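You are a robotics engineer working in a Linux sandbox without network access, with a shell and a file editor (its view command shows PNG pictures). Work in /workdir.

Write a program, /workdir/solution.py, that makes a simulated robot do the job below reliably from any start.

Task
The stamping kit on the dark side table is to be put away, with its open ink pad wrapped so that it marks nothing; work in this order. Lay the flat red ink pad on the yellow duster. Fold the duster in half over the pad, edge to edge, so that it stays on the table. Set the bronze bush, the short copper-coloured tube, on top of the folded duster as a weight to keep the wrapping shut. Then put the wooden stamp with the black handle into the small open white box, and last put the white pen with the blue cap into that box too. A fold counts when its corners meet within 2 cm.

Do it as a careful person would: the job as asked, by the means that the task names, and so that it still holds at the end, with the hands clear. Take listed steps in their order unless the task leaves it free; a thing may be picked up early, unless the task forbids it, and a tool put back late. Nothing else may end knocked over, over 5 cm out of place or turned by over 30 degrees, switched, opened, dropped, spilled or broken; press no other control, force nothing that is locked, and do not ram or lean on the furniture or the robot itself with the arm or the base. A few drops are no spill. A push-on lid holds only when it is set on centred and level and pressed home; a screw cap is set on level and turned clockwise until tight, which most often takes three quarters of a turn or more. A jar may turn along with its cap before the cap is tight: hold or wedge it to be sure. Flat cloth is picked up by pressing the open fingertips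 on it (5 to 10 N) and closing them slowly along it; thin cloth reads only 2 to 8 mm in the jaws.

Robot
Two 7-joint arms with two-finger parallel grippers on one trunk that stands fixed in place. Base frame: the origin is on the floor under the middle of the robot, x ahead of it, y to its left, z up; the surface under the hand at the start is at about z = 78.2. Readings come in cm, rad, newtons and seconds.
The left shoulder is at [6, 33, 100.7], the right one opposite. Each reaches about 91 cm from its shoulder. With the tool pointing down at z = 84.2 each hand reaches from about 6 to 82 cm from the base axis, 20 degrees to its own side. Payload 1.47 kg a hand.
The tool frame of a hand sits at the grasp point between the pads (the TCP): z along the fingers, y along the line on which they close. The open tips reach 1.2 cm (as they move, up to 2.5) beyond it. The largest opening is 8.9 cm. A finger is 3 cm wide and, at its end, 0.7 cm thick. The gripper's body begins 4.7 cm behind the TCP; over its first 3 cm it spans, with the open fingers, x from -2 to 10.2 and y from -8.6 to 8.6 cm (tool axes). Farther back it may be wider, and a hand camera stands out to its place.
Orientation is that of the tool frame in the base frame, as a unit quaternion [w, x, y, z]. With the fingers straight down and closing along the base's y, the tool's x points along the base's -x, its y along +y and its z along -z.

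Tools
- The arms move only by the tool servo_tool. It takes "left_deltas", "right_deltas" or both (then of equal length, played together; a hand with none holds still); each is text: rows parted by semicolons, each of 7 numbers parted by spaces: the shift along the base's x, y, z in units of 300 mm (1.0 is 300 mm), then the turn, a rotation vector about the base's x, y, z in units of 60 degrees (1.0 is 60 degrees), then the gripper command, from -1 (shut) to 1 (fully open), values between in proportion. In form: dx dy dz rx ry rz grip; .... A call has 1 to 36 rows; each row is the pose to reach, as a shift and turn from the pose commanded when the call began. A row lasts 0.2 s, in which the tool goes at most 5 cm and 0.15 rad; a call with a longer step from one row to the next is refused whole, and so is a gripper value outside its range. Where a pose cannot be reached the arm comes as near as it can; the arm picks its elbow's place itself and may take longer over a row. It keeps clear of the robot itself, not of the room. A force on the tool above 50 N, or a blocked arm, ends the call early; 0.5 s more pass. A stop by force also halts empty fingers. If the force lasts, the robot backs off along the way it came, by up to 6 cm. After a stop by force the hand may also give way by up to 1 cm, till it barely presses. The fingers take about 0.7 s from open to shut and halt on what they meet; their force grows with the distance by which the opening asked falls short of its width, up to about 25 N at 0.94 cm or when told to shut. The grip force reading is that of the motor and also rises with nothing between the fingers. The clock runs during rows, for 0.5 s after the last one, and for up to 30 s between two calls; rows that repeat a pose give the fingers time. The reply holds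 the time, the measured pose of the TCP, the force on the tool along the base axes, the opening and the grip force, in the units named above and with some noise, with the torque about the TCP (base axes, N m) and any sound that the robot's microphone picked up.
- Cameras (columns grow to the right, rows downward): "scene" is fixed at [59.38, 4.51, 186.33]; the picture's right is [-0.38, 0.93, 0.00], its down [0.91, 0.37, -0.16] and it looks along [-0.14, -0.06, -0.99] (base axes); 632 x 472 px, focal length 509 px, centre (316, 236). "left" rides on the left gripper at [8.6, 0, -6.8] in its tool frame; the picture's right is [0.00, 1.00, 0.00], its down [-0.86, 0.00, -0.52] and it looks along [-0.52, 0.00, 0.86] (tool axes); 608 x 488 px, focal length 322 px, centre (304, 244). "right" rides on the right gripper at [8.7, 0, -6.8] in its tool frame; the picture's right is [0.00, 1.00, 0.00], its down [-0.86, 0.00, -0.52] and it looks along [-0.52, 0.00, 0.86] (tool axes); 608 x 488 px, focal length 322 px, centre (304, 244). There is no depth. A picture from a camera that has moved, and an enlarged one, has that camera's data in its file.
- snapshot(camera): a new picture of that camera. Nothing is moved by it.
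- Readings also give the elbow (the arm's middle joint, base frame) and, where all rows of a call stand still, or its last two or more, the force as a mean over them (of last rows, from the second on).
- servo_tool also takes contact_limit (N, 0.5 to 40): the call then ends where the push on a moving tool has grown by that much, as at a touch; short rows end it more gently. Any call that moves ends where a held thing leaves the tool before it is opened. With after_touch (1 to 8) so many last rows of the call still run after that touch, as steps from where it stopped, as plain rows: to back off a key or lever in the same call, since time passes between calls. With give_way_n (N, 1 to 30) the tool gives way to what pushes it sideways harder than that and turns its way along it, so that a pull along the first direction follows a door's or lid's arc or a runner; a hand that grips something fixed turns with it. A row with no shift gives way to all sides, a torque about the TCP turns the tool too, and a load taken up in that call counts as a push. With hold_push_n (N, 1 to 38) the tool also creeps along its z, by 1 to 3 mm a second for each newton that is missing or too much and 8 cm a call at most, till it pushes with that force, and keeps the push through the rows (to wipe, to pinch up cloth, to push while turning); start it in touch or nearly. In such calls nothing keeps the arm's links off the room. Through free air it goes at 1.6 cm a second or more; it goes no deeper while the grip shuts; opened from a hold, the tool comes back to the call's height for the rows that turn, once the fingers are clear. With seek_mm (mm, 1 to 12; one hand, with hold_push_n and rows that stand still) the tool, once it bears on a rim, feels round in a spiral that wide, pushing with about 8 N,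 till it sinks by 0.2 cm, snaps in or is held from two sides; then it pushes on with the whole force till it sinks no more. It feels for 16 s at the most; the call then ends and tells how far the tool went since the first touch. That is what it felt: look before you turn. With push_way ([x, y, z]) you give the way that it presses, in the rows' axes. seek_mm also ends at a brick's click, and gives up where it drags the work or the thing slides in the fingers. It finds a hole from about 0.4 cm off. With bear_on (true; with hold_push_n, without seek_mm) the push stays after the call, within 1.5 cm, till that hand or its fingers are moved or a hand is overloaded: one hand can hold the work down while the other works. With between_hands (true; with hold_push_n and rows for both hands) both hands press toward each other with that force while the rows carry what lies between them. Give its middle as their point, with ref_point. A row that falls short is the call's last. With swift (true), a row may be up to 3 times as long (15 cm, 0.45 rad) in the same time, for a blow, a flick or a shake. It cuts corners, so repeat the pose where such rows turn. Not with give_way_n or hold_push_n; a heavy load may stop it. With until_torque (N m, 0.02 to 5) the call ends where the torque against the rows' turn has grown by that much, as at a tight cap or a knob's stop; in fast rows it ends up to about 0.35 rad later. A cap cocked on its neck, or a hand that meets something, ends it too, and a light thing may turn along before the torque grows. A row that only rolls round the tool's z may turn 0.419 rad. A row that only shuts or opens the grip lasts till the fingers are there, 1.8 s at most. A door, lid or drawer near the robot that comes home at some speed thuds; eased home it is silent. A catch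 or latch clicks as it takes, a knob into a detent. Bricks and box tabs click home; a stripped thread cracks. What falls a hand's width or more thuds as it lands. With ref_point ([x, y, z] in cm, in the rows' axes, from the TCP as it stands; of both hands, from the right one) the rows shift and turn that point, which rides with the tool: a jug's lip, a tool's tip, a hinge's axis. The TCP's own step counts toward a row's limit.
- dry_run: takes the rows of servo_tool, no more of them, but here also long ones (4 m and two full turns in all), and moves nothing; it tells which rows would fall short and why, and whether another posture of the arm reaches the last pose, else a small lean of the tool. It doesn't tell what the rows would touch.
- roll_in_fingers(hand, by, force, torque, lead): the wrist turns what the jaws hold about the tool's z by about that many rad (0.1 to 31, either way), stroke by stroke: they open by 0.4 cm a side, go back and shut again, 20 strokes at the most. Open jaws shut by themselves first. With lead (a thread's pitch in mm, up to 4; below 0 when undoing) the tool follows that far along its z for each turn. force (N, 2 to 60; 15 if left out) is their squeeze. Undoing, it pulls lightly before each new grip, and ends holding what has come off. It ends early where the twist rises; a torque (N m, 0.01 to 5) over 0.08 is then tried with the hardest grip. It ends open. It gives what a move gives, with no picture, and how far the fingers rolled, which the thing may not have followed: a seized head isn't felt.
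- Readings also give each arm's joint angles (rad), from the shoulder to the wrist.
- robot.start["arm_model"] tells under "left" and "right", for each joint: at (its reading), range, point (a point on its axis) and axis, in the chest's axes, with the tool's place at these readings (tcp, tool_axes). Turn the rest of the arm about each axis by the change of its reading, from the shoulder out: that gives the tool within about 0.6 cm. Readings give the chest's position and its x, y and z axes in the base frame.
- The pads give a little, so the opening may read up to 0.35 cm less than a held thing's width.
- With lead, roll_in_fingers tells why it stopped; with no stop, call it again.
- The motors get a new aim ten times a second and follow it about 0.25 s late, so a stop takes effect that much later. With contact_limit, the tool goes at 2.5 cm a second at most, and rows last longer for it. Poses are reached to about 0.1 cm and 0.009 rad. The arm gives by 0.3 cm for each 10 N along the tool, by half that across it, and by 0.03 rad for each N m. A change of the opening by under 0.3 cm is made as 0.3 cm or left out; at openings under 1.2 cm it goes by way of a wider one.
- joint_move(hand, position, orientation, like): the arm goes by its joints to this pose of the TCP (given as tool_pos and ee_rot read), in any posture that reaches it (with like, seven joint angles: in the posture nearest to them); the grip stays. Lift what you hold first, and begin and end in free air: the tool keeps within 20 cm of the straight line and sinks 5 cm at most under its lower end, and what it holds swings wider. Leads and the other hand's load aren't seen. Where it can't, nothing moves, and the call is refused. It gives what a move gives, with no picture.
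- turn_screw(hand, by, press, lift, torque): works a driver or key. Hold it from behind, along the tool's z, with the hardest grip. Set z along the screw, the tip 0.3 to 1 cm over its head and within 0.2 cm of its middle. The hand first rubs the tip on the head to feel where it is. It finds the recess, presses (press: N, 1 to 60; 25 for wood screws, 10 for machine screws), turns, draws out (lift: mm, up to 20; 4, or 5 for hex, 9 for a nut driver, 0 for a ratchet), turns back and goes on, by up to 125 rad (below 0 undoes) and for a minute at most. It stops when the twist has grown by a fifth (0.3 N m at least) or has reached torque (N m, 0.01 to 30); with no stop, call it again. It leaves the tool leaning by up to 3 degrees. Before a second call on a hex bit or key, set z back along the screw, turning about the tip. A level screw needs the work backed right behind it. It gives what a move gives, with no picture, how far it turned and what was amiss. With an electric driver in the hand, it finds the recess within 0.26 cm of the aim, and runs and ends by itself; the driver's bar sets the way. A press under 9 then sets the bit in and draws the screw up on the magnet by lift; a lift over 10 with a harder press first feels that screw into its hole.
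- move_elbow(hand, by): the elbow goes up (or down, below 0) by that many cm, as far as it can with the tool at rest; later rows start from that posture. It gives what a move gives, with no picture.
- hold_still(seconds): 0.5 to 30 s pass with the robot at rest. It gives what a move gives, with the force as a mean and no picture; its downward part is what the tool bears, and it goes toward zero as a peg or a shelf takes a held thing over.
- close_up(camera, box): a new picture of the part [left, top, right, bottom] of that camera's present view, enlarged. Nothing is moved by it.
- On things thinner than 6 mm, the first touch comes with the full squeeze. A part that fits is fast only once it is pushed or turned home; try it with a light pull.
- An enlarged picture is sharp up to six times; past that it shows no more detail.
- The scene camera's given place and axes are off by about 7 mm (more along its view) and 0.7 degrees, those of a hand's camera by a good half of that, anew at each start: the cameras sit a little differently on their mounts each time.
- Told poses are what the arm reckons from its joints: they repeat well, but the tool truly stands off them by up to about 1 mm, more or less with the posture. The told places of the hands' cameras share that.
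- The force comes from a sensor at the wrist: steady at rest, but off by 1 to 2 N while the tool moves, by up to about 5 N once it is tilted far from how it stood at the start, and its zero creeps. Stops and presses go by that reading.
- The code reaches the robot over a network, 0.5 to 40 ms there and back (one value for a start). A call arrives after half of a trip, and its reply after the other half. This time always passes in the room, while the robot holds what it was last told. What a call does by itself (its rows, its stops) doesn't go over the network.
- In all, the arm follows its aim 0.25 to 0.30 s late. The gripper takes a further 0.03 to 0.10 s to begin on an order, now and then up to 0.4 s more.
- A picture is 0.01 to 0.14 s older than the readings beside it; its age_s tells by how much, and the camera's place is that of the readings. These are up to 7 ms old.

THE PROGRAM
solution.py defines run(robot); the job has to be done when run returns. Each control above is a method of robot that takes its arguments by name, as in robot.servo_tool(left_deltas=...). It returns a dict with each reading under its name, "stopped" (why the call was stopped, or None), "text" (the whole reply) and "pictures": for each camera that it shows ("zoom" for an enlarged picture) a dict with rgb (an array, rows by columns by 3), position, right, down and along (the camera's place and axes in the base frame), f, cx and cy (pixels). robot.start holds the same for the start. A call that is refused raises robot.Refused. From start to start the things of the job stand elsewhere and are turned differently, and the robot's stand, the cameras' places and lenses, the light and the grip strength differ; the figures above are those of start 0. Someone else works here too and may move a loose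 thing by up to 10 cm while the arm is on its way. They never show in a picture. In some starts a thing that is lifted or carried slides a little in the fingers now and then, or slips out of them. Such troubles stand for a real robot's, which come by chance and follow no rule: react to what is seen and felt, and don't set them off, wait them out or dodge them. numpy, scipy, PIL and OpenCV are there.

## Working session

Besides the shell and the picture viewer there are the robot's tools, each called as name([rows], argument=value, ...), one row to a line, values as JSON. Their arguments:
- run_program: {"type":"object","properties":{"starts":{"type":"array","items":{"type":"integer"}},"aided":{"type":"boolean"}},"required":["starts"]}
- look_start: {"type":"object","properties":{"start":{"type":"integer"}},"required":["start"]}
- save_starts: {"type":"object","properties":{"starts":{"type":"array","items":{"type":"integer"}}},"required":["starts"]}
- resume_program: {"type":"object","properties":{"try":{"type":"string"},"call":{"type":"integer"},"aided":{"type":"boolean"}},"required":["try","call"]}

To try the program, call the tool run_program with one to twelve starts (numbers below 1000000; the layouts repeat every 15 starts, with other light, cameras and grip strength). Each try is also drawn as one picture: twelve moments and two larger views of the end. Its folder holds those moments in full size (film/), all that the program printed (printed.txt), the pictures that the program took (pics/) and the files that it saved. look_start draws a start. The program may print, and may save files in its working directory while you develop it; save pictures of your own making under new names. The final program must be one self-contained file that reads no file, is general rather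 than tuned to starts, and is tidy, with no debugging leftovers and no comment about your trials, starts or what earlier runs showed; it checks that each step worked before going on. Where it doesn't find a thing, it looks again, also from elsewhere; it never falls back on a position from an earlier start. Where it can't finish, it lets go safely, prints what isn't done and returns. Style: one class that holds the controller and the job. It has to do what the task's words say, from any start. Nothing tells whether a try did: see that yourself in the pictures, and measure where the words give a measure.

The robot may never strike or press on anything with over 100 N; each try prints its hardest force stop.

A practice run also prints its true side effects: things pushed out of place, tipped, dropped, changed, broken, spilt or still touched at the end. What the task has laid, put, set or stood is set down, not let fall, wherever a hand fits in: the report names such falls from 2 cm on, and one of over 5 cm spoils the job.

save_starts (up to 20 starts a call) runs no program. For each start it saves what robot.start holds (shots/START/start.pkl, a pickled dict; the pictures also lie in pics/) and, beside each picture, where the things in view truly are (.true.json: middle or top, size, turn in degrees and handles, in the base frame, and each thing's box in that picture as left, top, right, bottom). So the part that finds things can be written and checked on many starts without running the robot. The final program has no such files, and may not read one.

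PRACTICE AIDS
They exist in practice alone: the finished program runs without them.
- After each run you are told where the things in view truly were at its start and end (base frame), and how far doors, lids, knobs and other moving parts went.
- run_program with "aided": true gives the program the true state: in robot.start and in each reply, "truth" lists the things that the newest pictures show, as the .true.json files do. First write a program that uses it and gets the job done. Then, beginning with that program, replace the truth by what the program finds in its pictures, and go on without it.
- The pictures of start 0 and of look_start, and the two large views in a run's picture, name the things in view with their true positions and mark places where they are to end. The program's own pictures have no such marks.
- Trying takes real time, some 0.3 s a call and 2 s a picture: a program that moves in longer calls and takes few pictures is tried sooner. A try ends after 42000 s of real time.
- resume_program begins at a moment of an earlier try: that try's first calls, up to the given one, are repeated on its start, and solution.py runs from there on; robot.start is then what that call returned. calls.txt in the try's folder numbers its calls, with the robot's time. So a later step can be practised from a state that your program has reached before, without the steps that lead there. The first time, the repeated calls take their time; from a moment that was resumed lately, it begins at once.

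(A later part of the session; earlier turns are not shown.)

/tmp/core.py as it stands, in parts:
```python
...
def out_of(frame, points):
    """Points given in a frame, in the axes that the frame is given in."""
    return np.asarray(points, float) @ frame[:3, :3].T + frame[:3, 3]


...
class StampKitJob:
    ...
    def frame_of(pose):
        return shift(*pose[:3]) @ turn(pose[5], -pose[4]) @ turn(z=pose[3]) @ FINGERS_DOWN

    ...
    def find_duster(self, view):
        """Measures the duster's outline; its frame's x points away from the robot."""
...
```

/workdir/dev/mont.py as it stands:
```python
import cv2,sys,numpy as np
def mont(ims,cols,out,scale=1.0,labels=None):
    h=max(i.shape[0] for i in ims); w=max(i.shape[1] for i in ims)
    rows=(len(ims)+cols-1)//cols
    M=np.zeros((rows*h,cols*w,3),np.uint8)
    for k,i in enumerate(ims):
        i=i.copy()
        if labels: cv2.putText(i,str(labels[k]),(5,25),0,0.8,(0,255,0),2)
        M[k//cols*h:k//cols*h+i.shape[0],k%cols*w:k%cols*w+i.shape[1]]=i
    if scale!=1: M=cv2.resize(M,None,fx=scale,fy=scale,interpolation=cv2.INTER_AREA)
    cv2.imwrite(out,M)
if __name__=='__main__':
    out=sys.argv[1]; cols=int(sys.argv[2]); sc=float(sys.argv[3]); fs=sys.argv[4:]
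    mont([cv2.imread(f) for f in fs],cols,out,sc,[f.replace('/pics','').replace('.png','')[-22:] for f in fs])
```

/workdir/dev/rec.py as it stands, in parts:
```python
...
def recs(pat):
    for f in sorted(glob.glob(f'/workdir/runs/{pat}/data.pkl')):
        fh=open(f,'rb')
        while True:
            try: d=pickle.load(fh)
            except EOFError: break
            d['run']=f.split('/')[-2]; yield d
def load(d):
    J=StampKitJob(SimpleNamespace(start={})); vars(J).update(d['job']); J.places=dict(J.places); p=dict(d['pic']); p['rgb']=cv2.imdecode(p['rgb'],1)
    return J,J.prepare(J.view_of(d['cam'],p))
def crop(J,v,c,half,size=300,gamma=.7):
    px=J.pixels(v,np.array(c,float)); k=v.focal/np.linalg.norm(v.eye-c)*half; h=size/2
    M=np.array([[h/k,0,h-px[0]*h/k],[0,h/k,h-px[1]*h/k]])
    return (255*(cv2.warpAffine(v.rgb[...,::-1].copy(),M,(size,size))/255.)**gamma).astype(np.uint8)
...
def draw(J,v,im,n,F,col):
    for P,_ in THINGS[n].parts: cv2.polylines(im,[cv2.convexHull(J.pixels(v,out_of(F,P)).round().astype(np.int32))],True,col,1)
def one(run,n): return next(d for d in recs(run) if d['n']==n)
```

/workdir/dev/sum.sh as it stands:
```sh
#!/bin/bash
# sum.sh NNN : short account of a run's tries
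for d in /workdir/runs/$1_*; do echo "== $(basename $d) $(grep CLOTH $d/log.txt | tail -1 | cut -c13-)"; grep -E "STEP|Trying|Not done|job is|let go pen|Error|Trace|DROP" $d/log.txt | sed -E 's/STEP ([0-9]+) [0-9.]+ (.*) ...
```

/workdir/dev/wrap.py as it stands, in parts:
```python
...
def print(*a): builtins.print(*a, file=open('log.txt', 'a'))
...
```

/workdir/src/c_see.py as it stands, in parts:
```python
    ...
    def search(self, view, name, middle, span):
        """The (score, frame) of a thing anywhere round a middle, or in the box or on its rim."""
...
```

View /tmp/m.png

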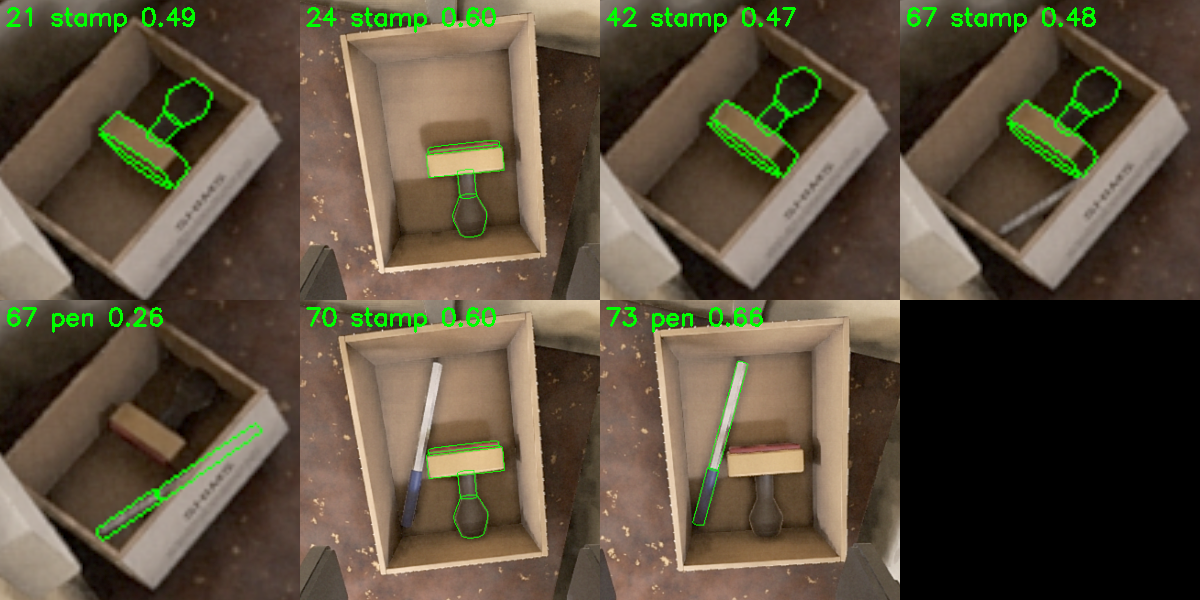

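run_program(starts=[45,47,101,102,103,104,106,108,109,110,111,112], aided=true)

```text
start 45: the program ran to its end; ended at 267 s after 120 calls; force stops 0; side effects: none; picture: runs/017_start45/film.png
truly, at the start (base frame, cm): red ink pad middle [41.1, 20.6, 77.9], turned -96.0 degrees; yellow duster middle [50.9, -5.2, 77.3], its own corners [[62.2, 6.0, 77.3], [40.4, 6.3, 77.3], [40.1, -15.7, 77.3], [61.9, -16.0, 77.3]], 100% lying open; side table top top [48.1, -5.0, 77.2], turned -179.0 degrees; bronze bush middle [29.1, -38.4, 78.7], turned -84.0 degrees; paid stamp middle [38.9, -37.4, 81.1], turned 82.0 degrees; small white box middle [53.4, -29.1, 80.7], turned 66.0 degrees; ballpoint pen middle [36.9, -8.8, 77.7], turned -99.0 degrees; picking list middle [58.8, 20.1, 77.2], its own corners [[47.5, 26.3, 77.3], [49.3, 11.6, 77.2], [70.1, 14.0, 77.2], [68.4, 28.7, 77.2]], 100% lying open
truly, at the end (base frame, cm): red ink pad middle [46.1, -4.7, 78.0], turned -91.0 degrees; yellow duster middle [45.2, -5.0, 77.7], its own corners [[41.2, 6.3, 78.2], [41.0, 6.3, 77.3], [40.4, -15.7, 77.3], [40.5, -15.2, 78.2]], 50% lying open; side table top top [48.1, -5.0, 77.2], turned -179.0 degrees; bronze bush middle [46.0, -5.0, 80.2], turned -145.0 degrees; paid stamp middle [57.4, -32.8, 81.5], turned -118.0 degrees; small white box middle [53.4, -29.1, 80.7], turned 66.0 degrees; ballpoint pen middle [53.7, -28.2, 78.1], turned 5.0 degrees
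truly, parts that move: microwave door turns from 0 (shut) to 100 (open) degrees: 0 at the start, 0 to 0 on the way, 0 at the end

start 47: the program ran to its end; ended at 483 s after 187 calls; force stops 0; side effects: ballpoint pen was let fall 3 cm into its place; picture: runs/017_start47/film.png
truly, at the start (base frame, cm): red ink pad middle [55.4, 26.2, 78.7], turned -99.0 degrees; yellow duster middle [70.5, 0.7, 78.1], its own corners [[83.0, 10.6, 78.2], [61.3, 13.3, 78.2], [58.5, -8.6, 78.2], [80.2, -11.2, 78.2]], 100% lying open; side table top top [67.7, 1.2, 78.1], turned 174.0 degrees; bronze bush middle [48.1, -14.9, 79.6], turned 166.0 degrees; paid stamp middle [59.7, -28.5, 82.0], turned -74.0 degrees; small white box middle [79.4, -26.2, 81.6], turned 100.0 degrees; ballpoint pen middle [47.7, 10.6, 78.5], turned 72.0 degrees
truly, at the end (base frame, cm): red ink pad middle [55.3, 4.3, 78.8], turned -98.0 degrees; yellow duster middle [54.5, 4.1, 78.6], its own corners [[51.4, 15.6, 79.1], [51.5, 15.9, 78.2], [48.7, -5.9, 78.2], [48.9, -5.7, 79.1]], 50% lying open; side table top top [67.7, 1.2, 78.1], turned 174.0 degrees; bronze bush middle [55.1, 3.9, 81.0], turned 39.0 degrees; paid stamp middle [74.8, -29.0, 82.4], turned -79.0 degrees; small white box middle [79.4, -26.2, 81.6], turned 100.0 degrees; ballpoint pen middle [79.4, -25.8, 78.9], turned 161.0 degrees; water bottle middle [34.3, -62.9, 100.1], turned 174.0 degrees
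truly, parts that move: microwave door turns from 0 (shut) to 100 (open) degrees: 0 at the start, 0 to 0 on the way, 0 at the end

start 101: the program ran to its end; ended at 384 s after 166 calls; force stops 0; side effects: none; picture: runs/017_start101/film.png
truly, at the start (base frame, cm): red ink pad middle [35.4, 23.7, 78.1], turned 27.0 degrees; yellow duster middle [56.7, -6.0, 77.5], its own corners [[68.1, 5.2, 77.5], [46.3, 5.5, 77.6], [45.8, -16.5, 77.5], [67.6, -16.8, 77.6]], 100% lying open; side table top top [53.9, -5.8, 77.5], turned -180.0 degrees; bronze bush middle [42.1, -15.1, 79.0], turned 171.0 degrees; paid stamp middle [38.4, -31.8, 81.4], turned -92.0 degrees; small white box middle [66.1, -32.0, 81.0], turned 82.0 degrees; ballpoint pen middle [36.7, 1.7, 77.9], turned -22.0 degrees; picking list middle [64.7, 19.3, 77.5], its own corners [[53.5, 25.5, 77.5], [55.1, 10.8, 77.5], [76.0, 13.1, 77.5], [74.3, 27.8, 77.5]], 100% lying open; office light switch middle [74.5, 47.4, 115.0], turned to 50.0 degrees (shut 0.0, open 50.0)
truly, at the end (base frame, cm): red ink pad middle [52.1, -5.7, 78.2], turned -92.0 degrees; yellow duster middle [51.1, -5.9, 78.0], its own corners [[46.9, 5.3, 78.5], [46.9, 5.5, 77.6], [46.3, -16.4, 77.5], [46.6, -16.1, 78.5]], 50% lying open; side table top top [53.9, -5.8, 77.5], turned -180.0 degrees; bronze bush middle [51.7, -5.9, 80.4], turned 138.0 degrees; paid stamp middle [60.9, -33.1, 81.8], turned -99.0 degrees; small white box middle [66.1, -32.0, 81.0], turned 82.0 degrees; ballpoint pen middle [66.4, -31.3, 78.3], turned 145.0 degrees
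truly, parts that move: office light switch turns from 0 (shut) to 50 (open) degrees: 50 at the start, 50 to 50 on the way, 50 at the end; microwave door turns from 0 (shut) to 100 (open) degrees: 0 at the start, 0 to 0 on the way, 0 at the end

start 102: the program ran to its end; ended at 301 s after 119 calls; force stops 0; side effects: none; picture: runs/017_start102/film.png
truly, at the start (base frame, cm): red ink pad middle [42.0, 22.2, 79.0], turned -151.0 degrees; yellow duster middle [56.2, -0.3, 78.4], its own corners [[66.3, 12.1, 78.4], [44.6, 10.0, 78.4], [46.5, -11.9, 78.4], [68.2, -9.9, 78.5]], 100% lying open; side table top top [53.4, -0.4, 78.3], turned -173.0 degrees; bronze bush middle [36.7, -13.4, 79.8], turned 173.0 degrees; paid stamp middle [39.2, -32.6, 82.2], turned -172.0 degrees; small white box middle [71.4, -27.2, 81.8], turned -27.0 degrees; ballpoint pen middle [43.0, -15.3, 78.8], turned 106.0 degrees; picking list middle [61.4, 25.7, 78.4], its own corners [[49.5, 30.6, 78.4], [52.8, 16.2, 78.4], [73.2, 20.8, 78.4], [70.0, 35.2, 78.4]], 100% lying open
truly, at the end (base frame, cm): red ink pad middle [51.2, -0.2, 79.1], turned 95.0 degrees; yellow duster middle [50.4, -0.9, 78.9], its own corners [[44.8, 9.8, 79.4], [45.0, 10.0, 78.4], [46.9, -11.8, 78.4], [46.9, -11.6, 79.4]], 50% lying open; side table top top [53.4, -0.4, 78.3], turned -173.0 degrees; bronze bush middle [50.9, -0.7, 81.3], turned 147.0 degrees; paid stamp middle [70.1, -22.4, 82.6], turned -118.0 degrees; small white box middle [71.4, -27.2, 81.8], turned -27.0 degrees; ballpoint pen middle [72.3, -27.8, 79.2], turned -145.0 degrees
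truly, parts that move: microwave door turns from 0 (shut) to 100 (open) degrees: 0 at the start, 0 to 0 on the way, 0 at the end

start 103: the program ran to its end; ended at 359 s after 143 calls; force stops 0; side effects: none; picture: runs/017_start103/film.png
truly, at the start (base frame, cm): red ink pad middle [36.0, 23.8, 78.9], turned -164.0 degrees; yellow duster middle [56.0, -3.6, 78.3], its own corners [[66.3, 8.6, 78.3], [44.5, 6.9, 78.3], [46.2, -15.1, 78.3], [67.9, -13.4, 78.3]], 100% lying open; side table top top [53.2, -3.7, 78.2], turned -174.0 degrees; bronze bush middle [54.8, -32.8, 79.7], turned 44.0 degrees; paid stamp middle [37.4, -15.8, 82.1], turned -81.0 degrees; small white box middle [69.5, -28.0, 81.7], turned 131.0 degrees; ballpoint pen middle [32.5, -0.2, 78.7], turned -91.0 degrees; picking list middle [61.6, 22.3, 78.2], its own corners [[49.8, 27.4, 78.3], [52.9, 12.9, 78.2], [73.4, 17.2, 78.2], [70.4, 31.7, 78.2]], 100% lying open; office light switch middle [68.7, 51.2, 115.8], turned to 50.0 degrees (shut 0.0, open 50.0)
truly, at the end (base frame, cm): red ink pad middle [49.5, -0.5, 79.0], turned 94.0 degrees; yellow duster middle [48.7, -1.2, 78.7], its own corners [[43.3, 9.5, 79.3], [43.3, 9.7, 78.3], [45.0, -12.1, 78.3], [45.3, -11.8, 79.2]], 50% lying open; side table top top [53.2, -3.7, 78.2], turned -174.0 degrees; bronze bush middle [49.3, -0.8, 81.2], turned -160.0 degrees; paid stamp middle [64.5, -28.1, 82.5], turned -136.0 degrees; small white box middle [69.5, -28.0, 81.7], turned 131.0 degrees; ballpoint pen middle [70.4, -29.2, 79.1], turned -159.0 degrees; office light switch middle [68.7, 51.2, 115.8], turned to 50.0 degrees (shut 0.0, open 50.0)
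truly, parts that move: office light switch turns from 0 (shut) to 50 (open) degrees: 50 at the start, 50 to 50 on the way, 50 at the end; microwave door turns from 0 (shut) to 100 (open) degrees: 0 at the start, 0 to 0 on the way, 0 at the end

start 104: the program ran to its end; ended at 295 s after 127 calls; force stops 0; side effects: none; picture: runs/017_start104/film.png
truly, at the start (base frame, cm): red ink pad middle [30.3, 24.5, 78.2], turned -120.0 degrees; yellow duster middle [55.2, -1.2, 77.7], its own corners [[65.6, 10.9, 77.7], [43.8, 9.5, 77.7], [45.2, -12.5, 77.7], [66.9, -11.1, 77.7]], 100% lying open; side table top top [52.4, -1.2, 77.6], turned -175.0 degrees; bronze bush middle [32.5, -11.2, 79.1], turned 105.0 degrees; paid stamp middle [40.0, -21.8, 81.5], turned -3.0 degrees; small white box middle [56.9, -30.0, 81.1], turned -9.0 degrees; ballpoint pen middle [38.0, 6.0, 78.0], turned -81.0 degrees; picking list middle [61.1, 24.7, 77.6], its own corners [[49.4, 29.9, 77.6], [52.2, 15.4, 77.6], [72.8, 19.4, 77.6], [70.0, 34.0, 77.6]], 100% lying open; office light switch middle [68.5, 53.5, 115.2], turned to 50.0 degrees (shut 0.0, open 50.0)
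truly, at the end (base frame, cm): red ink pad middle [48.9, -1.1, 78.3], turned -88.0 degrees; yellow duster middle [48.1, -1.6, 78.1], its own corners [[42.9, 9.2, 78.6], [43.0, 9.4, 77.7], [44.2, -12.5, 77.7], [44.4, -12.1, 78.5]], 49% lying open; side table top top [52.4, -1.2, 77.6], turned -175.0 degrees; bronze bush middle [48.8, -1.5, 80.6], turned 79.0 degrees; paid stamp middle [55.9, -24.8, 81.9], turned 172.0 degrees; small white box middle [56.9, -30.0, 81.1], turned -9.0 degrees; ballpoint pen middle [57.5, -30.2, 78.4], turned -129.0 degrees; office light switch middle [68.5, 53.5, 115.2], turned to 50.0 degrees (shut 0.0, open 50.0)
truly, parts that move: office light switch turns from 0 (shut) to 50 (open) degrees: 50 at the start, 50 to 50 on the way, 50 at the end; microwave door turns from 0 (shut) to 100 (open) degrees: 0 at the start, 0 to 0 on the way, 0 at the end

start 106: the program ran to its end; ended at 284 s after 122 calls; force stops 0; side effects: ballpoint pen was let fall 3 cm into its place; picture: runs/017_start106/film.png
truly, at the start (base frame, cm): red ink pad middle [37.6, 21.0, 77.9], turned 6.0 degrees; yellow duster middle [59.8, -2.7, 77.3], its own corners [[70.7, 8.8, 77.3], [48.9, 8.4, 77.3], [49.3, -13.6, 77.3], [71.0, -13.2, 77.4]], 100% lying open; side table top top [57.0, -2.7, 77.2], turned -178.0 degrees; bronze bush middle [41.9, -29.4, 78.7], turned -113.0 degrees; paid stamp middle [37.6, -36.2, 81.1], turned -16.0 degrees; small white box middle [62.4, -26.8, 80.7], turned -29.0 degrees; ballpoint pen middle [36.7, -7.2, 77.7], turned 56.0 degrees; picking list middle [66.9, 22.8, 77.3], its own corners [[55.4, 28.6, 77.3], [57.6, 13.9, 77.3], [78.4, 17.0, 77.3], [76.2, 31.7, 77.3]], 100% lying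 open
truly, at the end (base frame, cm): red ink pad middle [54.8, -2.5, 78.0], turned 91.0 degrees; yellow duster middle [54.0, -2.8, 77.8], its own corners [[49.2, 8.2, 78.2], [49.5, 8.4, 77.3], [49.7, -13.6, 77.3], [49.7, -13.2, 78.3]], 50% lying open; side table top top [57.0, -2.7, 77.2], turned -178.0 degrees; bronze bush middle [54.6, -2.6, 80.2], turned -166.0 degrees; paid stamp middle [63.8, -22.0, 81.5], turned 147.0 degrees; small white box middle [62.4, -26.8, 80.7], turned -29.0 degrees; ballpoint pen middle [63.3, -27.0, 78.1], turned 32.0 degrees
truly, parts that move: microwave door turns from 0 (shut) to 100 (open) degrees: 0 at the start, 0 to 0 on the way, 0 at the end

start 108: the program ran to its end; ended at 315 s after 143 calls; force stops 0; side effects: none; picture: runs/017_start108/film.png
truly, at the start (base frame, cm): red ink pad middle [36.8, 25.0, 78.1], turned -169.0 degrees; yellow duster middle [61.5, -5.1, 77.6], its own corners [[71.7, 7.1, 77.6], [50.0, 5.4, 77.6], [51.6, -16.6, 77.6], [73.3, -14.8, 77.6]], 100% lying open; side table top top [58.7, -5.2, 77.5], turned -174.0 degrees; bronze bush middle [47.2, -29.6, 79.0], turned -77.0 degrees; paid stamp middle [40.7, -17.3, 81.4], turned -124.0 degrees; small white box middle [67.4, -26.5, 81.0], turned 59.0 degrees; ballpoint pen middle [36.8, 4.3, 77.9], turned -169.0 degrees; picking list middle [67.0, 20.8, 77.5], its own corners [[55.2, 25.9, 77.5], [58.3, 11.4, 77.5], [78.8, 15.8, 77.5], [75.7, 30.2, 77.5]], 100% lying open
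truly, at the end (base frame, cm): red ink pad middle [55.1, -2.4, 78.2], turned 95.0 degrees; yellow duster middle [54.2, -2.7, 78.0], its own corners [[48.7, 7.9, 78.5], [48.8, 8.3, 77.6], [50.4, -13.6, 77.6], [50.7, -13.4, 78.5]], 50% lying open; side table top top [58.7, -5.2, 77.5], turned -174.0 degrees; bronze bush middle [54.9, -2.4, 80.5], turned 49.0 degrees; paid stamp middle [63.7, -22.2, 81.8], turned -121.0 degrees; small white box middle [67.4, -26.5, 81.0], turned 59.0 degrees; ballpoint pen middle [67.2, -27.1, 78.3], turned -4.0 degrees
truly, parts that move: microwave door turns from 0 (shut) to 100 (open) degrees: 0 at the start, 0 to 0 on the way, 0 at the end

start 109: the program ran to its end; ended at 329 s after 133 calls; force stops 0; side effects: ballpoint pen was let fall 2 cm into its place; picture: runs/017_start109/film.png
truly, at the start (base frame, cm): red ink pad middle [36.2, 31.9, 78.2], turned 24.0 degrees; yellow duster middle [60.3, 5.3, 77.6], its own corners [[70.5, 17.6, 77.6], [48.8, 15.7, 77.6], [50.6, -6.2, 77.6], [72.3, -4.3, 77.6]], 100% lying open; side table top top [57.5, 5.3, 77.5], turned -174.0 degrees; bronze bush middle [54.0, -28.6, 79.0], turned 27.0 degrees; paid stamp middle [61.7, -24.0, 81.4], turned 63.0 degrees; small white box middle [73.7, -11.9, 81.0], turned 88.0 degrees; ballpoint pen middle [44.8, 24.4, 78.0], turned 11.0 degrees
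truly, at the end (base frame, cm): red ink pad middle [50.9, 7.8, 78.3], turned 95.0 degrees; yellow duster middle [50.0, 7.5, 78.0], its own corners [[44.4, 18.1, 78.5], [44.8, 18.4, 77.6], [46.4, -3.4, 77.6], [46.4, -3.2, 78.5]], 49% lying open; side table top top [57.5, 5.3, 77.5], turned -174.0 degrees; bronze bush middle [50.6, 7.5, 80.5], turned -66.0 degrees; paid stamp middle [70.2, -8.6, 81.8], turned -3.0 degrees; small white box middle [73.7, -12.0, 81.0], turned 88.0 degrees; ballpoint pen middle [73.8, -11.6, 78.4], turned -152.0 degrees
truly, parts that move: microwave door turns from 0 (shut) to 100 (open) degrees: 0 at the start, 0 to 0 on the way, 0 at the end

start 110: the program ran to its end; ended at 272 s after 118 calls; force stops 0; side effects: none; picture: runs/017_start110/film.png
truly, at the start (base frame, cm): red ink pad middle [46.1, 16.7, 78.3], turned 7.0 degrees; yellow duster middle [57.1, -7.3, 77.7], its own corners [[68.4, 4.0, 77.8], [46.6, 4.1, 77.8], [46.3, -17.9, 77.8], [68.1, -18.1, 77.8]], 100% lying open; side table top top [54.3, -7.1, 77.7], turned -179.0 degrees; bronze bush middle [42.4, -40.3, 79.2], turned -120.0 degrees; paid stamp middle [39.2, -28.6, 81.6], turned -136.0 degrees; small white box middle [62.4, -38.8, 81.2], turned -49.0 degrees; ballpoint pen middle [34.7, -10.2, 78.1], turned 64.0 degrees; microwave flex middle [77.3, -44.3, 94.7]; picking list middle [64.9, 18.0, 77.7], its own corners [[53.6, 24.1, 77.7], [55.4, 9.4, 77.7], [76.2, 12.0, 77.7], [74.4, 26.7, 77.7]], 100% lying open
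truly, at the end (base frame, cm): red ink pad middle [52.4, -7.0, 78.4], turned 89.0 degrees; yellow duster middle [51.4, -7.2, 78.2], its own corners [[47.2, 4.0, 78.7], [47.2, 4.1, 77.8], [46.6, -17.8, 77.8], [46.9, -17.4, 78.7]], 50% lying open; side table top top [54.3, -7.1, 77.7], turned -179.0 degrees; bronze bush middle [52.0, -7.4, 80.6], turned 179.0 degrees; paid stamp middle [57.2, -38.8, 82.0], turned -139.0 degrees; small white box middle [62.4, -38.8, 81.2], turned -49.0 degrees; ballpoint pen middle [63.1, -39.5, 78.5], turned 70.0 degrees
truly, parts that move: microwave door turns from 0 (shut) to 100 (open) degrees: 0 at the start, 0 to 0 on the way, 0 at the end

start 111: the program ran to its end; ended at 539 s after 209 calls; force stops 0; side effects: none; picture: runs/017_start111/film.png
truly, at the start (base frame, cm): red ink pad middle [37.9, 25.4, 78.2], turned -16.0 degrees; yellow duster middle [60.7, -5.9, 77.6], its own corners [[71.4, 5.8, 77.6], [49.6, 5.0, 77.7], [50.3, -17.0, 77.6], [72.1, -16.2, 77.7]], 100% lying open; side table top top [57.9, -5.9, 77.6], turned -177.0 degrees; bronze bush middle [38.0, -21.7, 79.1], turned 84.0 degrees; paid stamp middle [43.4, -29.6, 81.5], turned 89.0 degrees; small white box middle [59.1, -36.6, 81.1], turned 152.0 degrees; ballpoint pen middle [41.1, -13.7, 78.0], turned -26.0 degrees; picking list middle [67.4, 19.7, 77.6], its own corners [[55.8, 25.3, 77.6], [58.2, 10.7, 77.6], [78.9, 14.1, 77.6], [76.5, 28.7, 77.6]], 100% lying open
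truly, at the end (base frame, cm): red ink pad middle [54.4, -3.0, 78.3], turned -89.0 degrees; yellow duster middle [53.5, -3.2, 78.1], its own corners [[48.8, 7.8, 78.6], [48.6, 7.9, 77.7], [49.4, -14.0, 77.6], [49.5, -13.6, 78.6]], 49% lying open; side table top top [57.9, -5.9, 77.6], turned -177.0 degrees; bronze bush middle [54.5, -3.4, 80.5], turned -35.0 degrees; paid stamp middle [63.6, -32.9, 81.9], turned -27.0 degrees; small white box middle [59.1, -36.5, 81.1], turned 152.0 degrees; ballpoint pen middle [58.7, -36.5, 78.4], turned 91.0 degrees
truly, parts that move: microwave door turns from 0 (shut) to 100 (open) degrees: 0 at the start, 0 to 0 on the way, 0 at the end

start 112: the program ran to its end; ended at 332 s after 137 calls; force stops 0; side effects: none; picture: runs/017_start112/film.png
truly, at the start (base frame, cm): red ink pad middle [28.6, 13.2, 79.2], turned -34.0 degrees; yellow duster middle [51.2, -3.7, 78.6], its own corners [[61.8, 8.1, 78.6], [40.0, 7.2, 78.7], [40.9, -14.8, 78.6], [62.7, -13.8, 78.7]], 100% lying open; side table top top [48.4, -3.7, 78.6], turned -176.0 degrees; bronze bush middle [32.6, -23.3, 80.1], turned 47.0 degrees; paid stamp middle [39.7, -37.8, 82.5], turned -170.0 degrees; small white box middle [62.4, -28.5, 82.1], turned 35.0 degrees; ballpoint pen middle [29.0, -13.9, 79.0], turned 27.0 degrees; picking list middle [57.6, 22.0, 78.6], its own corners [[46.0, 27.5, 78.6], [48.5, 12.9, 78.6], [69.2, 16.6, 78.6], [66.7, 31.1, 78.6]], 100% lying open
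truly, at the end (base frame, cm): red ink pad middle [46.4, -3.6, 79.3], turned 92.0 degrees; yellow duster middle [45.5, -4.0, 79.1], its own corners [[40.5, 6.9, 79.6], [40.5, 7.1, 78.7], [41.3, -14.8, 78.6], [41.6, -14.5, 79.6]], 50% lying open; side table top top [48.4, -3.7, 78.6], turned -176.0 degrees; bronze bush middle [46.2, -3.8, 81.5], turned 108.0 degrees; paid stamp middle [60.9, -23.0, 82.9], turned -146.0 degrees; small white box middle [62.4, -28.5, 82.1], turned 35.0 degrees; ballpoint pen middle [62.1, -28.6, 79.4], turned 153.0 degrees
truly, parts that move: microwave door turns from 0 (shut) to 100 (open) degrees: 0 at the start, 0 to 0 on the way, 0 at the end
```

```bash
cd /workdir; cp -r src src_017; dev/sum.sh 017
```

```text
== 017_start101  L [ 0.  -0.2  0.9] R [0.3 0.3 1. ] gap 0.92 1.09 top 1.5
16 move bush aside|36 lay pad|56 fold duster|78 set bush|97 put stamp|117 put pen|Trying to put pen: stopped in row 5 (right hand): held thing left tool|131 put pen|Trying to put pen: stopped in row 11 (right hand): held thing left tool|145 put pen| foot 0.3 tilt 161|The job is done.
== 017_start102  L [-0.2 -0.2  1. ] R [0.  0.2 1. ] gap 1.04 1.02 top 1.5
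15 lay pad|34 fold duster|56 set bush|76 put stamp|97 put pen| foot 0.34 tilt 28|The job is done.
== 017_start103  L [ 0.  -0.2  1. ] R [0.3 0.3 0.9] gap 1.02 0.99 top 1.5
15 draw duster clear|26 lay pad|Trying to lay pad: pad is no longer where it was|37 lay pad|56 fold duster|78 set bush|100 put stamp|121 put pen| foot 0.3 tilt 14|The job is done.
== 017_start104  L [-0.1 -0.2  0.9] R [0.2 0.4 0.8] gap 0.93 0.92 top 1.4
15 draw duster clear|26 lay pad|45 fold duster|67 set bush|86 put stamp|107 put pen| foot 0.2 tilt 16|The job is done.
== 017_start106  L [-0.3 -0.2  0.9] R [0.  0.4 1. ] gap 0.97 1.08 top 1.5
16 lay pad|35 fold duster|57 set bush|78 put stamp|102 put pen| foot 0.38 tilt 23|The job is done.
== 017_start108  L [-0.1 -0.4  0.9] R [0.3 0.2 0.9] gap 0.99 0.97 top 1.4
16 draw duster clear|27 lay pad|Trying to lay pad: pad is no longer where it was|38 lay pad|57 fold duster|79 set bush|101 put stamp|121 put pen| foot 0.39 tilt 17|The job is done.
== 017_start109  L [-0.4 -0.3  0.9] R [0.  0.2 0.9] gap 1.03 0.92 top 1.6
16 draw duster clear|27 lay pad|46 fold duster|68 set bush|88 put stamp|110 put pen| foot 0.46 tilt 35|The job is done.
== 017_start110  L [ 0.  -0.1  0.9] R [0.3 0.4 0.9] gap 0.91 1.03 top 1.5
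15 lay pad|34 fold duster|57 set bush|77 put stamp|98 put pen| foot 0.48 tilt 18|The job is done.
== 017_start111  L [ 0.2 -0.1  0.9] R [0.1 0.4 1. ] gap 0.93 1.08 top 1.5
15 draw duster clear|26 lay pad|Trying to lay pad: stopped in row 15 (left hand): held thing left tool|40 lay pad|Trying to lay pad: stopped in row 11 (left hand): held thing left tool|54 lay pad|Trying to lay pad: stopped in row 12 (right hand): held thing left tool|70 lay pad|Trying to lay pad: stopped in row 5 (right hand): held thing left tool|87 lay pad|109 fold duster|131 set bush|152 put stamp|174 put pen|Trying to put pen: stopped in row 12 (right hand): held thing left tool|188 put pen| foot 0.55 tilt 76|The job is done.
== 017_start112  L [ 0.  -0.2  0.9] R [0.3 0.3 1. ] gap 0.92 1.09 top 1.5
29 lay pad|54 fold duster|78 set bush|97 put stamp|117 put pen| foot 0.25 tilt 32|The job is done.
== 017_start45  L [0.2 0.  0.9] R [0.1 0.5 0.9] gap 0.92 1.03 top 1.5
16 lay pad|35 fold duster|57 set bush|78 put stamp|99 put pen| foot 0.4 tilt 21|The job is done.
== 017_start47  L [-0.1 -0.3  0.9] R [0.2 0.2 0.9] gap 0.95 0.94 top 1.5
16 move pen aside|Trying to move pen aside: pen is no longer where it was|27 move pen aside| foot -0.03 tilt 4|46 draw duster clear|57 lay pad|Trying to lay pad: stopped in row 5 (left hand): held thing left tool|71 lay pad|Trying to lay pad: stopped in row 8 (left hand): held thing left tool|85 lay pad|104 fold duster|126 set bush|146 put stamp|166 put pen| foot 0.17 tilt 38|The job is done.
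```

```bash
cd /workdir; cat > dev/a.py <<'E'
from rec import *
import re,os
for run in sorted(glob.glob('runs/01[34567]_*')):
    r=os.path.basename(run); R=[d for d in recs(r) if d['job']['load'] and d['job']['load'].name=='pen']
    L=open(run+'/log.txt').read().split('\n'); k=[i for i,l in enumerate(L) if 'let go pen' in l]
    if not R or not k: continue
    J,v=load(R[-1]); l=L[k[-1]]; P=np.array(re.search(r'\[(.*)\]',l)[1].split(),float); F=J.frame_of(P)@J.load.grip
    print(r,'centre above rest %.1f'%(out_of(F,[0,0,.45])[2]-J.top-.85),'pitch %.2f'%F[2,0],'hold',J.load.hold.point[0],'side lean %.2f'%J.frame_of(P)[2,1],l.split(']')[1],re.search(r'w \S+ F \[.*?\]',L[k[-1]-1])[0],'touch'*('as far along' in L[k[-1]-1]))
E
python3 dev/a.py; grep -v -E "^ +\. " runs/017_start112/log.txt | head -24 | cut -c1-150
```

```text
013_start11 centre above rest 3.3 pitch -0.01 hold -1.5 side lean 0.01  foot 3.53 tilt 1 w 1.03 F [0.7, 0.1, 0.4] 
013_start25 centre above rest 2.2 pitch -0.00 hold 0 side lean 0.16  foot 2.42 tilt 36 w 0.96 F [-0.3, -0.8, -0.1] 
013_start3 centre above rest 3.3 pitch 0.00 hold -1.5 side lean 0.00  foot 3.53 tilt 11 w 0.96 F [0.4, 0.5, 0.3] 
013_start4 centre above rest 1.3 pitch 0.01 hold 0 side lean -0.00  foot 1.42 tilt 27 w 0.91 F [-0.3, -0.9, 0.4] 
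013_start5 centre above rest 1.2 pitch -0.01 hold -1.5 side lean -0.01  foot 1.59 tilt 1 w 1.04 F [0.0, 0.0, 0.1] 
013_start6 centre above rest 3.2 pitch -0.00 hold -1.5 side lean 0.14  foot 3.43 tilt 8 w 1.04 F [-0.2, 0.1, 0.0] 
013_start8 centre above rest 2.3 pitch -0.00 hold 0 side lean 0.01  foot 2.49 tilt 2 w 1.02 F [-0.1, 0.4, 0.0] 
013_start9 centre above rest 0.8 pitch -0.01 hold -1.5 side lean 0.00  foot 1.05 tilt 11 w 0.97 F [0.0, 0.0, 0.1] 
014_start3 centre above rest 3.3 pitch 0.49 hold -1.5 side lean 0.13  foot 0.23 tilt 42 w 0.93 F [0.0, -0.4, 0.5] touch
015_start100 centre above rest 1.1 pitch 0.16 hold 1.5 side lean 0.01  foot 0.2 tilt 19 w 0.96 F [0.4, -0.5, 1.7] 
015_start23 centre above rest 1.7 pitch -0.25 hold 1.5 side lean -0.01  foot 0.21 tilt 28 w 0.93 F [0.3, -0.2, 0.6] touch
015_start46 centre above rest 1.2 pitch -0.17 hold -1.5 side lean -0.01  foot 0.3 tilt 21 w 0.96 F [-0.2, -0.5, 0.2] touch
015_start47 centre above rest -0.4 pitch 0.00 hold -1.5 side lean 0.00  foot -0.02 tilt 0 w 1.05 F [0.4, 0.3, 0.0] touch
015_start57 centre above rest 1.2 pitch -0.17 hold 1.5 side lean -0.00  foot 0.22 tilt 30 w 0.89 F [0.2, 0.0, 0.1] touch
015_start58 centre above rest 1.5 pitch 0.25 hold 1.5 side lean -0.14  foot 0.24 tilt 155 w 0.91 F [-0.2, 0.2, 0.2] 
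015_start59 centre above rest 1.0 pitch -0.16 hold -1.5 side lean 0.01  foot 0.23 tilt 31 w 0.87 F [0.4, -0.5, 1.1] 
015_start64 centre above rest 2.3 pitch -0.37 hold -1.5 side lean -0.00  foot 0.33 tilt 27 w 0.92 F [0.2, -0.2, 0.1] 
015_start82 centre above rest 1.6 pitch -0.24 hold -1.5 side lean 0.15  foot 0.26 tilt 26 w 0.95 F [0.5, -0.2, 0.7] touch
016_start47 centre above rest 3.4 pitch -0.50 hold -1.5 side lean -0.01  foot 0.38 tilt 30 w 1.05 F [-0.1, -1.3, -0.1] touch
017_start101 centre above rest 1.0 pitch -0.21 hold -1.5 side lean -0.00  foot 0.3 tilt 161 w 0.92 F [0.4, -1.1, 1.6] 
017_start102 centre above rest 1.5 pitch -0.22 hold 1.5 side lean -0.00  foot 0.34 tilt 28 w 0.92 F [0.2, 0.1, -0.1] touch
017_start103 centre above rest 1.5 pitch 0.29 hold 1.5 side lean 0.01  foot 0.3 tilt 14 w 1.04 F [-0.7, 0.1, 0.8] 
017_start104 centre above rest 0.9 pitch 0.21 hold 1.5 side lean -0.00  foot 0.2 tilt 16 w 0.95 F [0.4, -1.0, 1.8] 
017_start106 centre above rest 2.7 pitch 0.40 hold 1.5 side lean -0.01  foot 0.38 tilt 23 w 0.99 F [0.0, -0.6, -0.2] touch
017_start108 centre above rest 1.3 pitch 0.22 hold 1.5 side lean -0.00  foot 0.39 tilt 17 w 0.97 F [-0.2, -0.1, 0.2] touch
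017_start109 centre above rest 1.9 pitch -0.30 hold -1.5 side lean 0.13  foot 0.46 tilt 35 w 0.92 F [-0.2, 0.2, 0.3] touch
017_start110 centre above rest 1.4 pitch -0.21 hold 1.5 side lean 0.00  foot 0.48 tilt 18 w 0.91 F [-0.1, -0.2, 0.1] touch
017_start111 centre above rest 1.3 pitch -0.21 hold -1.5 side lean -0.00  foot 0.55 tilt 76 w 0.92 F [-0.1, 0.1, -0.6] touch
017_start112 centre above rest 1.4 pitch -0.22 hold -1.5 side lean -0.00  foot 0.25 tilt 32 w 0.88 F [-0.1, -0.3, -0.6] touch
017_start45 centre above rest 2.0 pitch 0.30 hold 1.5 side lean -0.00  foot 0.4 tilt 21 w 0.96 F [0.1, -0.3, -0.4] touch
017_start47 centre above rest 2.7 pitch -0.39 hold -1.5 side lean 0.01  foot 0.17 tilt 38 w 0.87 F [-0.2, -0.8, 0.0] touch
TOP err 0.05 [-29.77 -38.26] [23.93 40.  ]
  duster [51.48 -3.24] depths [21.26 21.51] widths [21.75 22.1 ] area 489
  CLOTH seen L [21.8  0.9 -0.1] R [21.8  1.   0.1] gap 21.82 21.82 top 0.2
    search 16 scene box 0.59 err [-0.02  0.01  0.05] 0 tilt 0
    search 16 scene bush 0.44 err [-1.56 35.07  0.75] 0 tilt 0 TIPPED
    search 19 right bush 0.45 err [28.36 10.76  0.9 ] 0 tilt 0 TIPPED
    search 22 right bush 0.43 err [-1.94 35.09  0.75] 0 tilt 0 TIPPED
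    search 25 right bush 0.44 err [27.86 12.8   0.9 ] 0 tilt 0 TIPPED
    search 29 right bush 0.76 err [-0.08  0.03  0.05] 0 tilt 0
    search 29 scene stamp 0.69 err [-0.06  0.05 -0.  ] -1 tilt 0
    search 29 scene pen 0.81 err [0.02 0.05 0.13] -0 tilt 0
    search 29 scene pad 0.72 err [ 0.02 -0.03  0.1 ] -1 tilt 0
STEP 29 54.6 lay the pad on the duster cpu 0.0
  grasp pad ('left', array([28.62, 13.17, 80.65,  2.54,  0.  ,  0.  ]), ((0, 0, 0.7), 7.0, 0.6, 1)) cpu 0.0
    refine 35 left pad 0.79 err [ 0.14 -0.03  0.1 ] -1 tilt 0
    refine 38 left pad 0.72 err [ 0.14 -0.03  0.1 ] -1 tilt 0
    refine 40 scene box 0.59 err [-0.06  0.05  0.05] 0 tilt 0
    refine 40 scene bush 0.00 err [0.2  1.71 0.05] 0 tilt 0
    search 40 scene bush 0.45 err [  5.35 -14.12   0.75] 0 tilt 0 TIPPED
    refine 40 scene pen 0.45 err [-0.02  0.05  0.13] -0 tilt 0
    search 40 scene pen 0.45 err [0.   0.07 0.13] -0 tilt 0
    refine 43 scene box 0.58 err [-0.06  0.05  0.05] 0 tilt 0
    refine 43 scene bush -0.00 err [0.32 1.23 0.05] 0 tilt 0
    search 43 scene bush 0.46 err [  5.35 -14.16   0.75] 0 tilt 0 TIPPED
```

```bash
cd /workdir; cat > dev/a.py <<'E'
from rec import *
ims=[];lab=[]
for n in (16,19,22,25,43):
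    d=one('017_start112',n); J,v=load(d); sc,F=J.search(v,'bush',*((J.table[:3,3],J.table_half+8) if n!=43 else (J.places['bush'][:3,3],13))); v.rgb=v.rgb.copy(); draw(J,v,v.rgb,'bush',F,(0,255,0)); ims.append(crop(J,v,F[:3,3],10)); lab.append(f'{n} {sc:.2f}')
    if n==16: ims.append(crop(J,v,J.table[:3,3],48)); lab.append('')
mont(ims,3,'/tmp/m.png',1,lab)
E
python3 dev/a.py; grep -h "search.*TIPPED" runs/01[357]_*/log.txt | grep -v "tilt 90" | awk '{print $4, $5}' | sort | uniq -c | awk '$3>0.38'
```

```text
      1 bush 0.39
      1 bush 0.40
      2 bush 0.43
      2 bush 0.44
      2 bush 0.45
      1 bush 0.46
      1 bush 0.60
      1 stamp 0.42
      1 stamp 0.47
      1 stamp 0.51Traceback (most recent call last):
  File "/workdir/dev/a.py", line 4, in <module>
    d=one('017_start112',n); J,v=load(d); sc,F=J.search(v,'bush',*((J.table[:3,3],J.table_half+8) if n!=43 else (J.places['bush'][:3,3],13))); v.rgb=v.rgb.copy(); draw(J,v,v.rgb,'bush',F,(0,255,0)); ims.append(crop(J,v,F[:3,3],10)); lab.append(f'{n} {sc:.2f}')
                                               ~~~~~~~~^^^^^^^^^^^^^^^^^^^^^^^^^^^^^^^^^^^^^^^^^^^^^^^^^^^^^^^^^^^^^^^^^^^^^^^^^^^^^^^^^^^^^^
  File "/tmp/core.py", line 602, in search
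    rough = self.settled(name, rough, height or self.floor_under(name, rough))
                                                ~~~~~~~~~~~~~~~~^^^^^^^^^^^^^
  File "/tmp/core.py", line 631, in floor_under
    along, across, _ = np.abs(into(self.duster.frame, frame[:3, 3]))
                                   ^^^^^^^^^^^^^^^^^
AttributeError: 'NoneType' object has no attribute 'frame'
```

View /tmp/m.png

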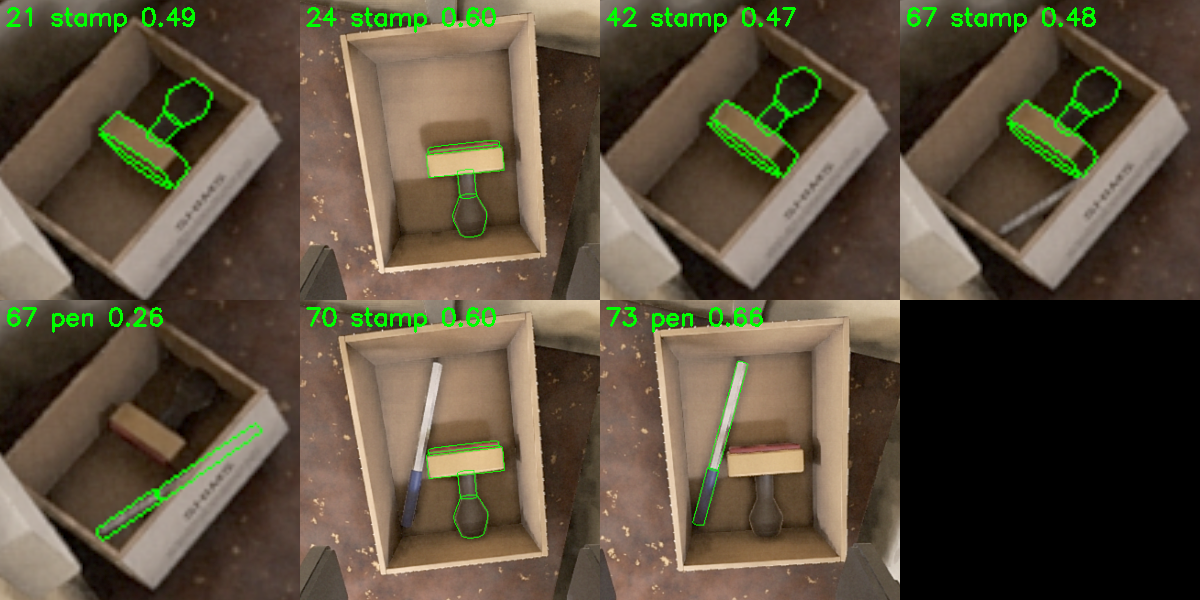

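```bash
cd /workdir; grep "search.*TIPPED" runs/01[357]_*/log.txt | grep -v "tilt 90" | awk '$6>0.465' | cut -c1-140
sed -i "s/J,v=load(d); sc,F/J,v=load(d); J.duster or J.find_duster(v); sc,F/" dev/a.py; rm /tmp/m.png; python3 dev/a.py
```

```text
runs/013_start25/log.txt:    search 26 scene stamp 0.51 err [29.96  9.15 -1.11] 15 tilt 0 TIPPED
runs/013_start25/log.txt:    search 109 scene stamp 0.47 err [29.96  9.15 -1.11] 15 tilt 0 TIPPED
runs/013_start8/log.txt:    search 27 scene bush 0.60 err [  7.5  -14.75   0.96] 0 tilt 0 TIPPED
```

```bash
cd /workdir; cat > dev/a.py <<'E'
from rec import *
ims=[];lab=[]
for run,n,nm,whole in [('017_start112',n,'bush',1) for n in (16,19,22)]+[('017_start112',43,'bush',0),('013_start25',26,'stamp',0),('013_start25',109,'stamp',0),('013_start8',27,'bush',0)]:
    d=one(run,n); J,v=load(d); J.duster or J.find_duster(v); sc,F=J.search(v,nm,*((J.table[:3,3],J.table_half+8) if whole else (J.places[nm][:3,3],13))); v.rgb=v.rgb.copy(); draw(J,v,v.rgb,nm,F,(0,255,0)); ims.append(crop(J,v,F[:3,3],10)); lab.append(f'{n} {nm} {sc:.2f}')
    if n==16: ims.append(crop(J,v,J.table[:3,3],48)); lab.append('')
mont(ims,4,'/tmp/m.png',1,lab)
E
python3 dev/a.py; grep -n -A3 "scene stamp" runs/013_start25/log.txt | sed -n 1,24p | grep stamp | cut -c1-120
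```

```text
18:    search 15 scene stamp 0.62 err [-0.01 -0.09  0.03] -0 tilt 0
32:    refine 26 scene stamp 0.18 err [-0.09 -0.37  0.03] 6 tilt 0
33:    search 26 scene stamp 0.51 err [29.96  9.15 -1.11] 15 tilt 0 TIPPED
44:    refine 35 scene stamp 0.23 err [30.01  9.34 -1.11] 20 tilt 0 TIPPED
45:    search 35 scene stamp 0.64 err [-0.01 -0.09  0.03] -0 tilt 0
69:    refine 54 scene stamp 0.59 err [ 0.03 -0.05  0.03] -0 tilt 0
89:    refine 68 scene stamp 0.60 err [-0.01 -0.05  0.03] -0 tilt 0
```

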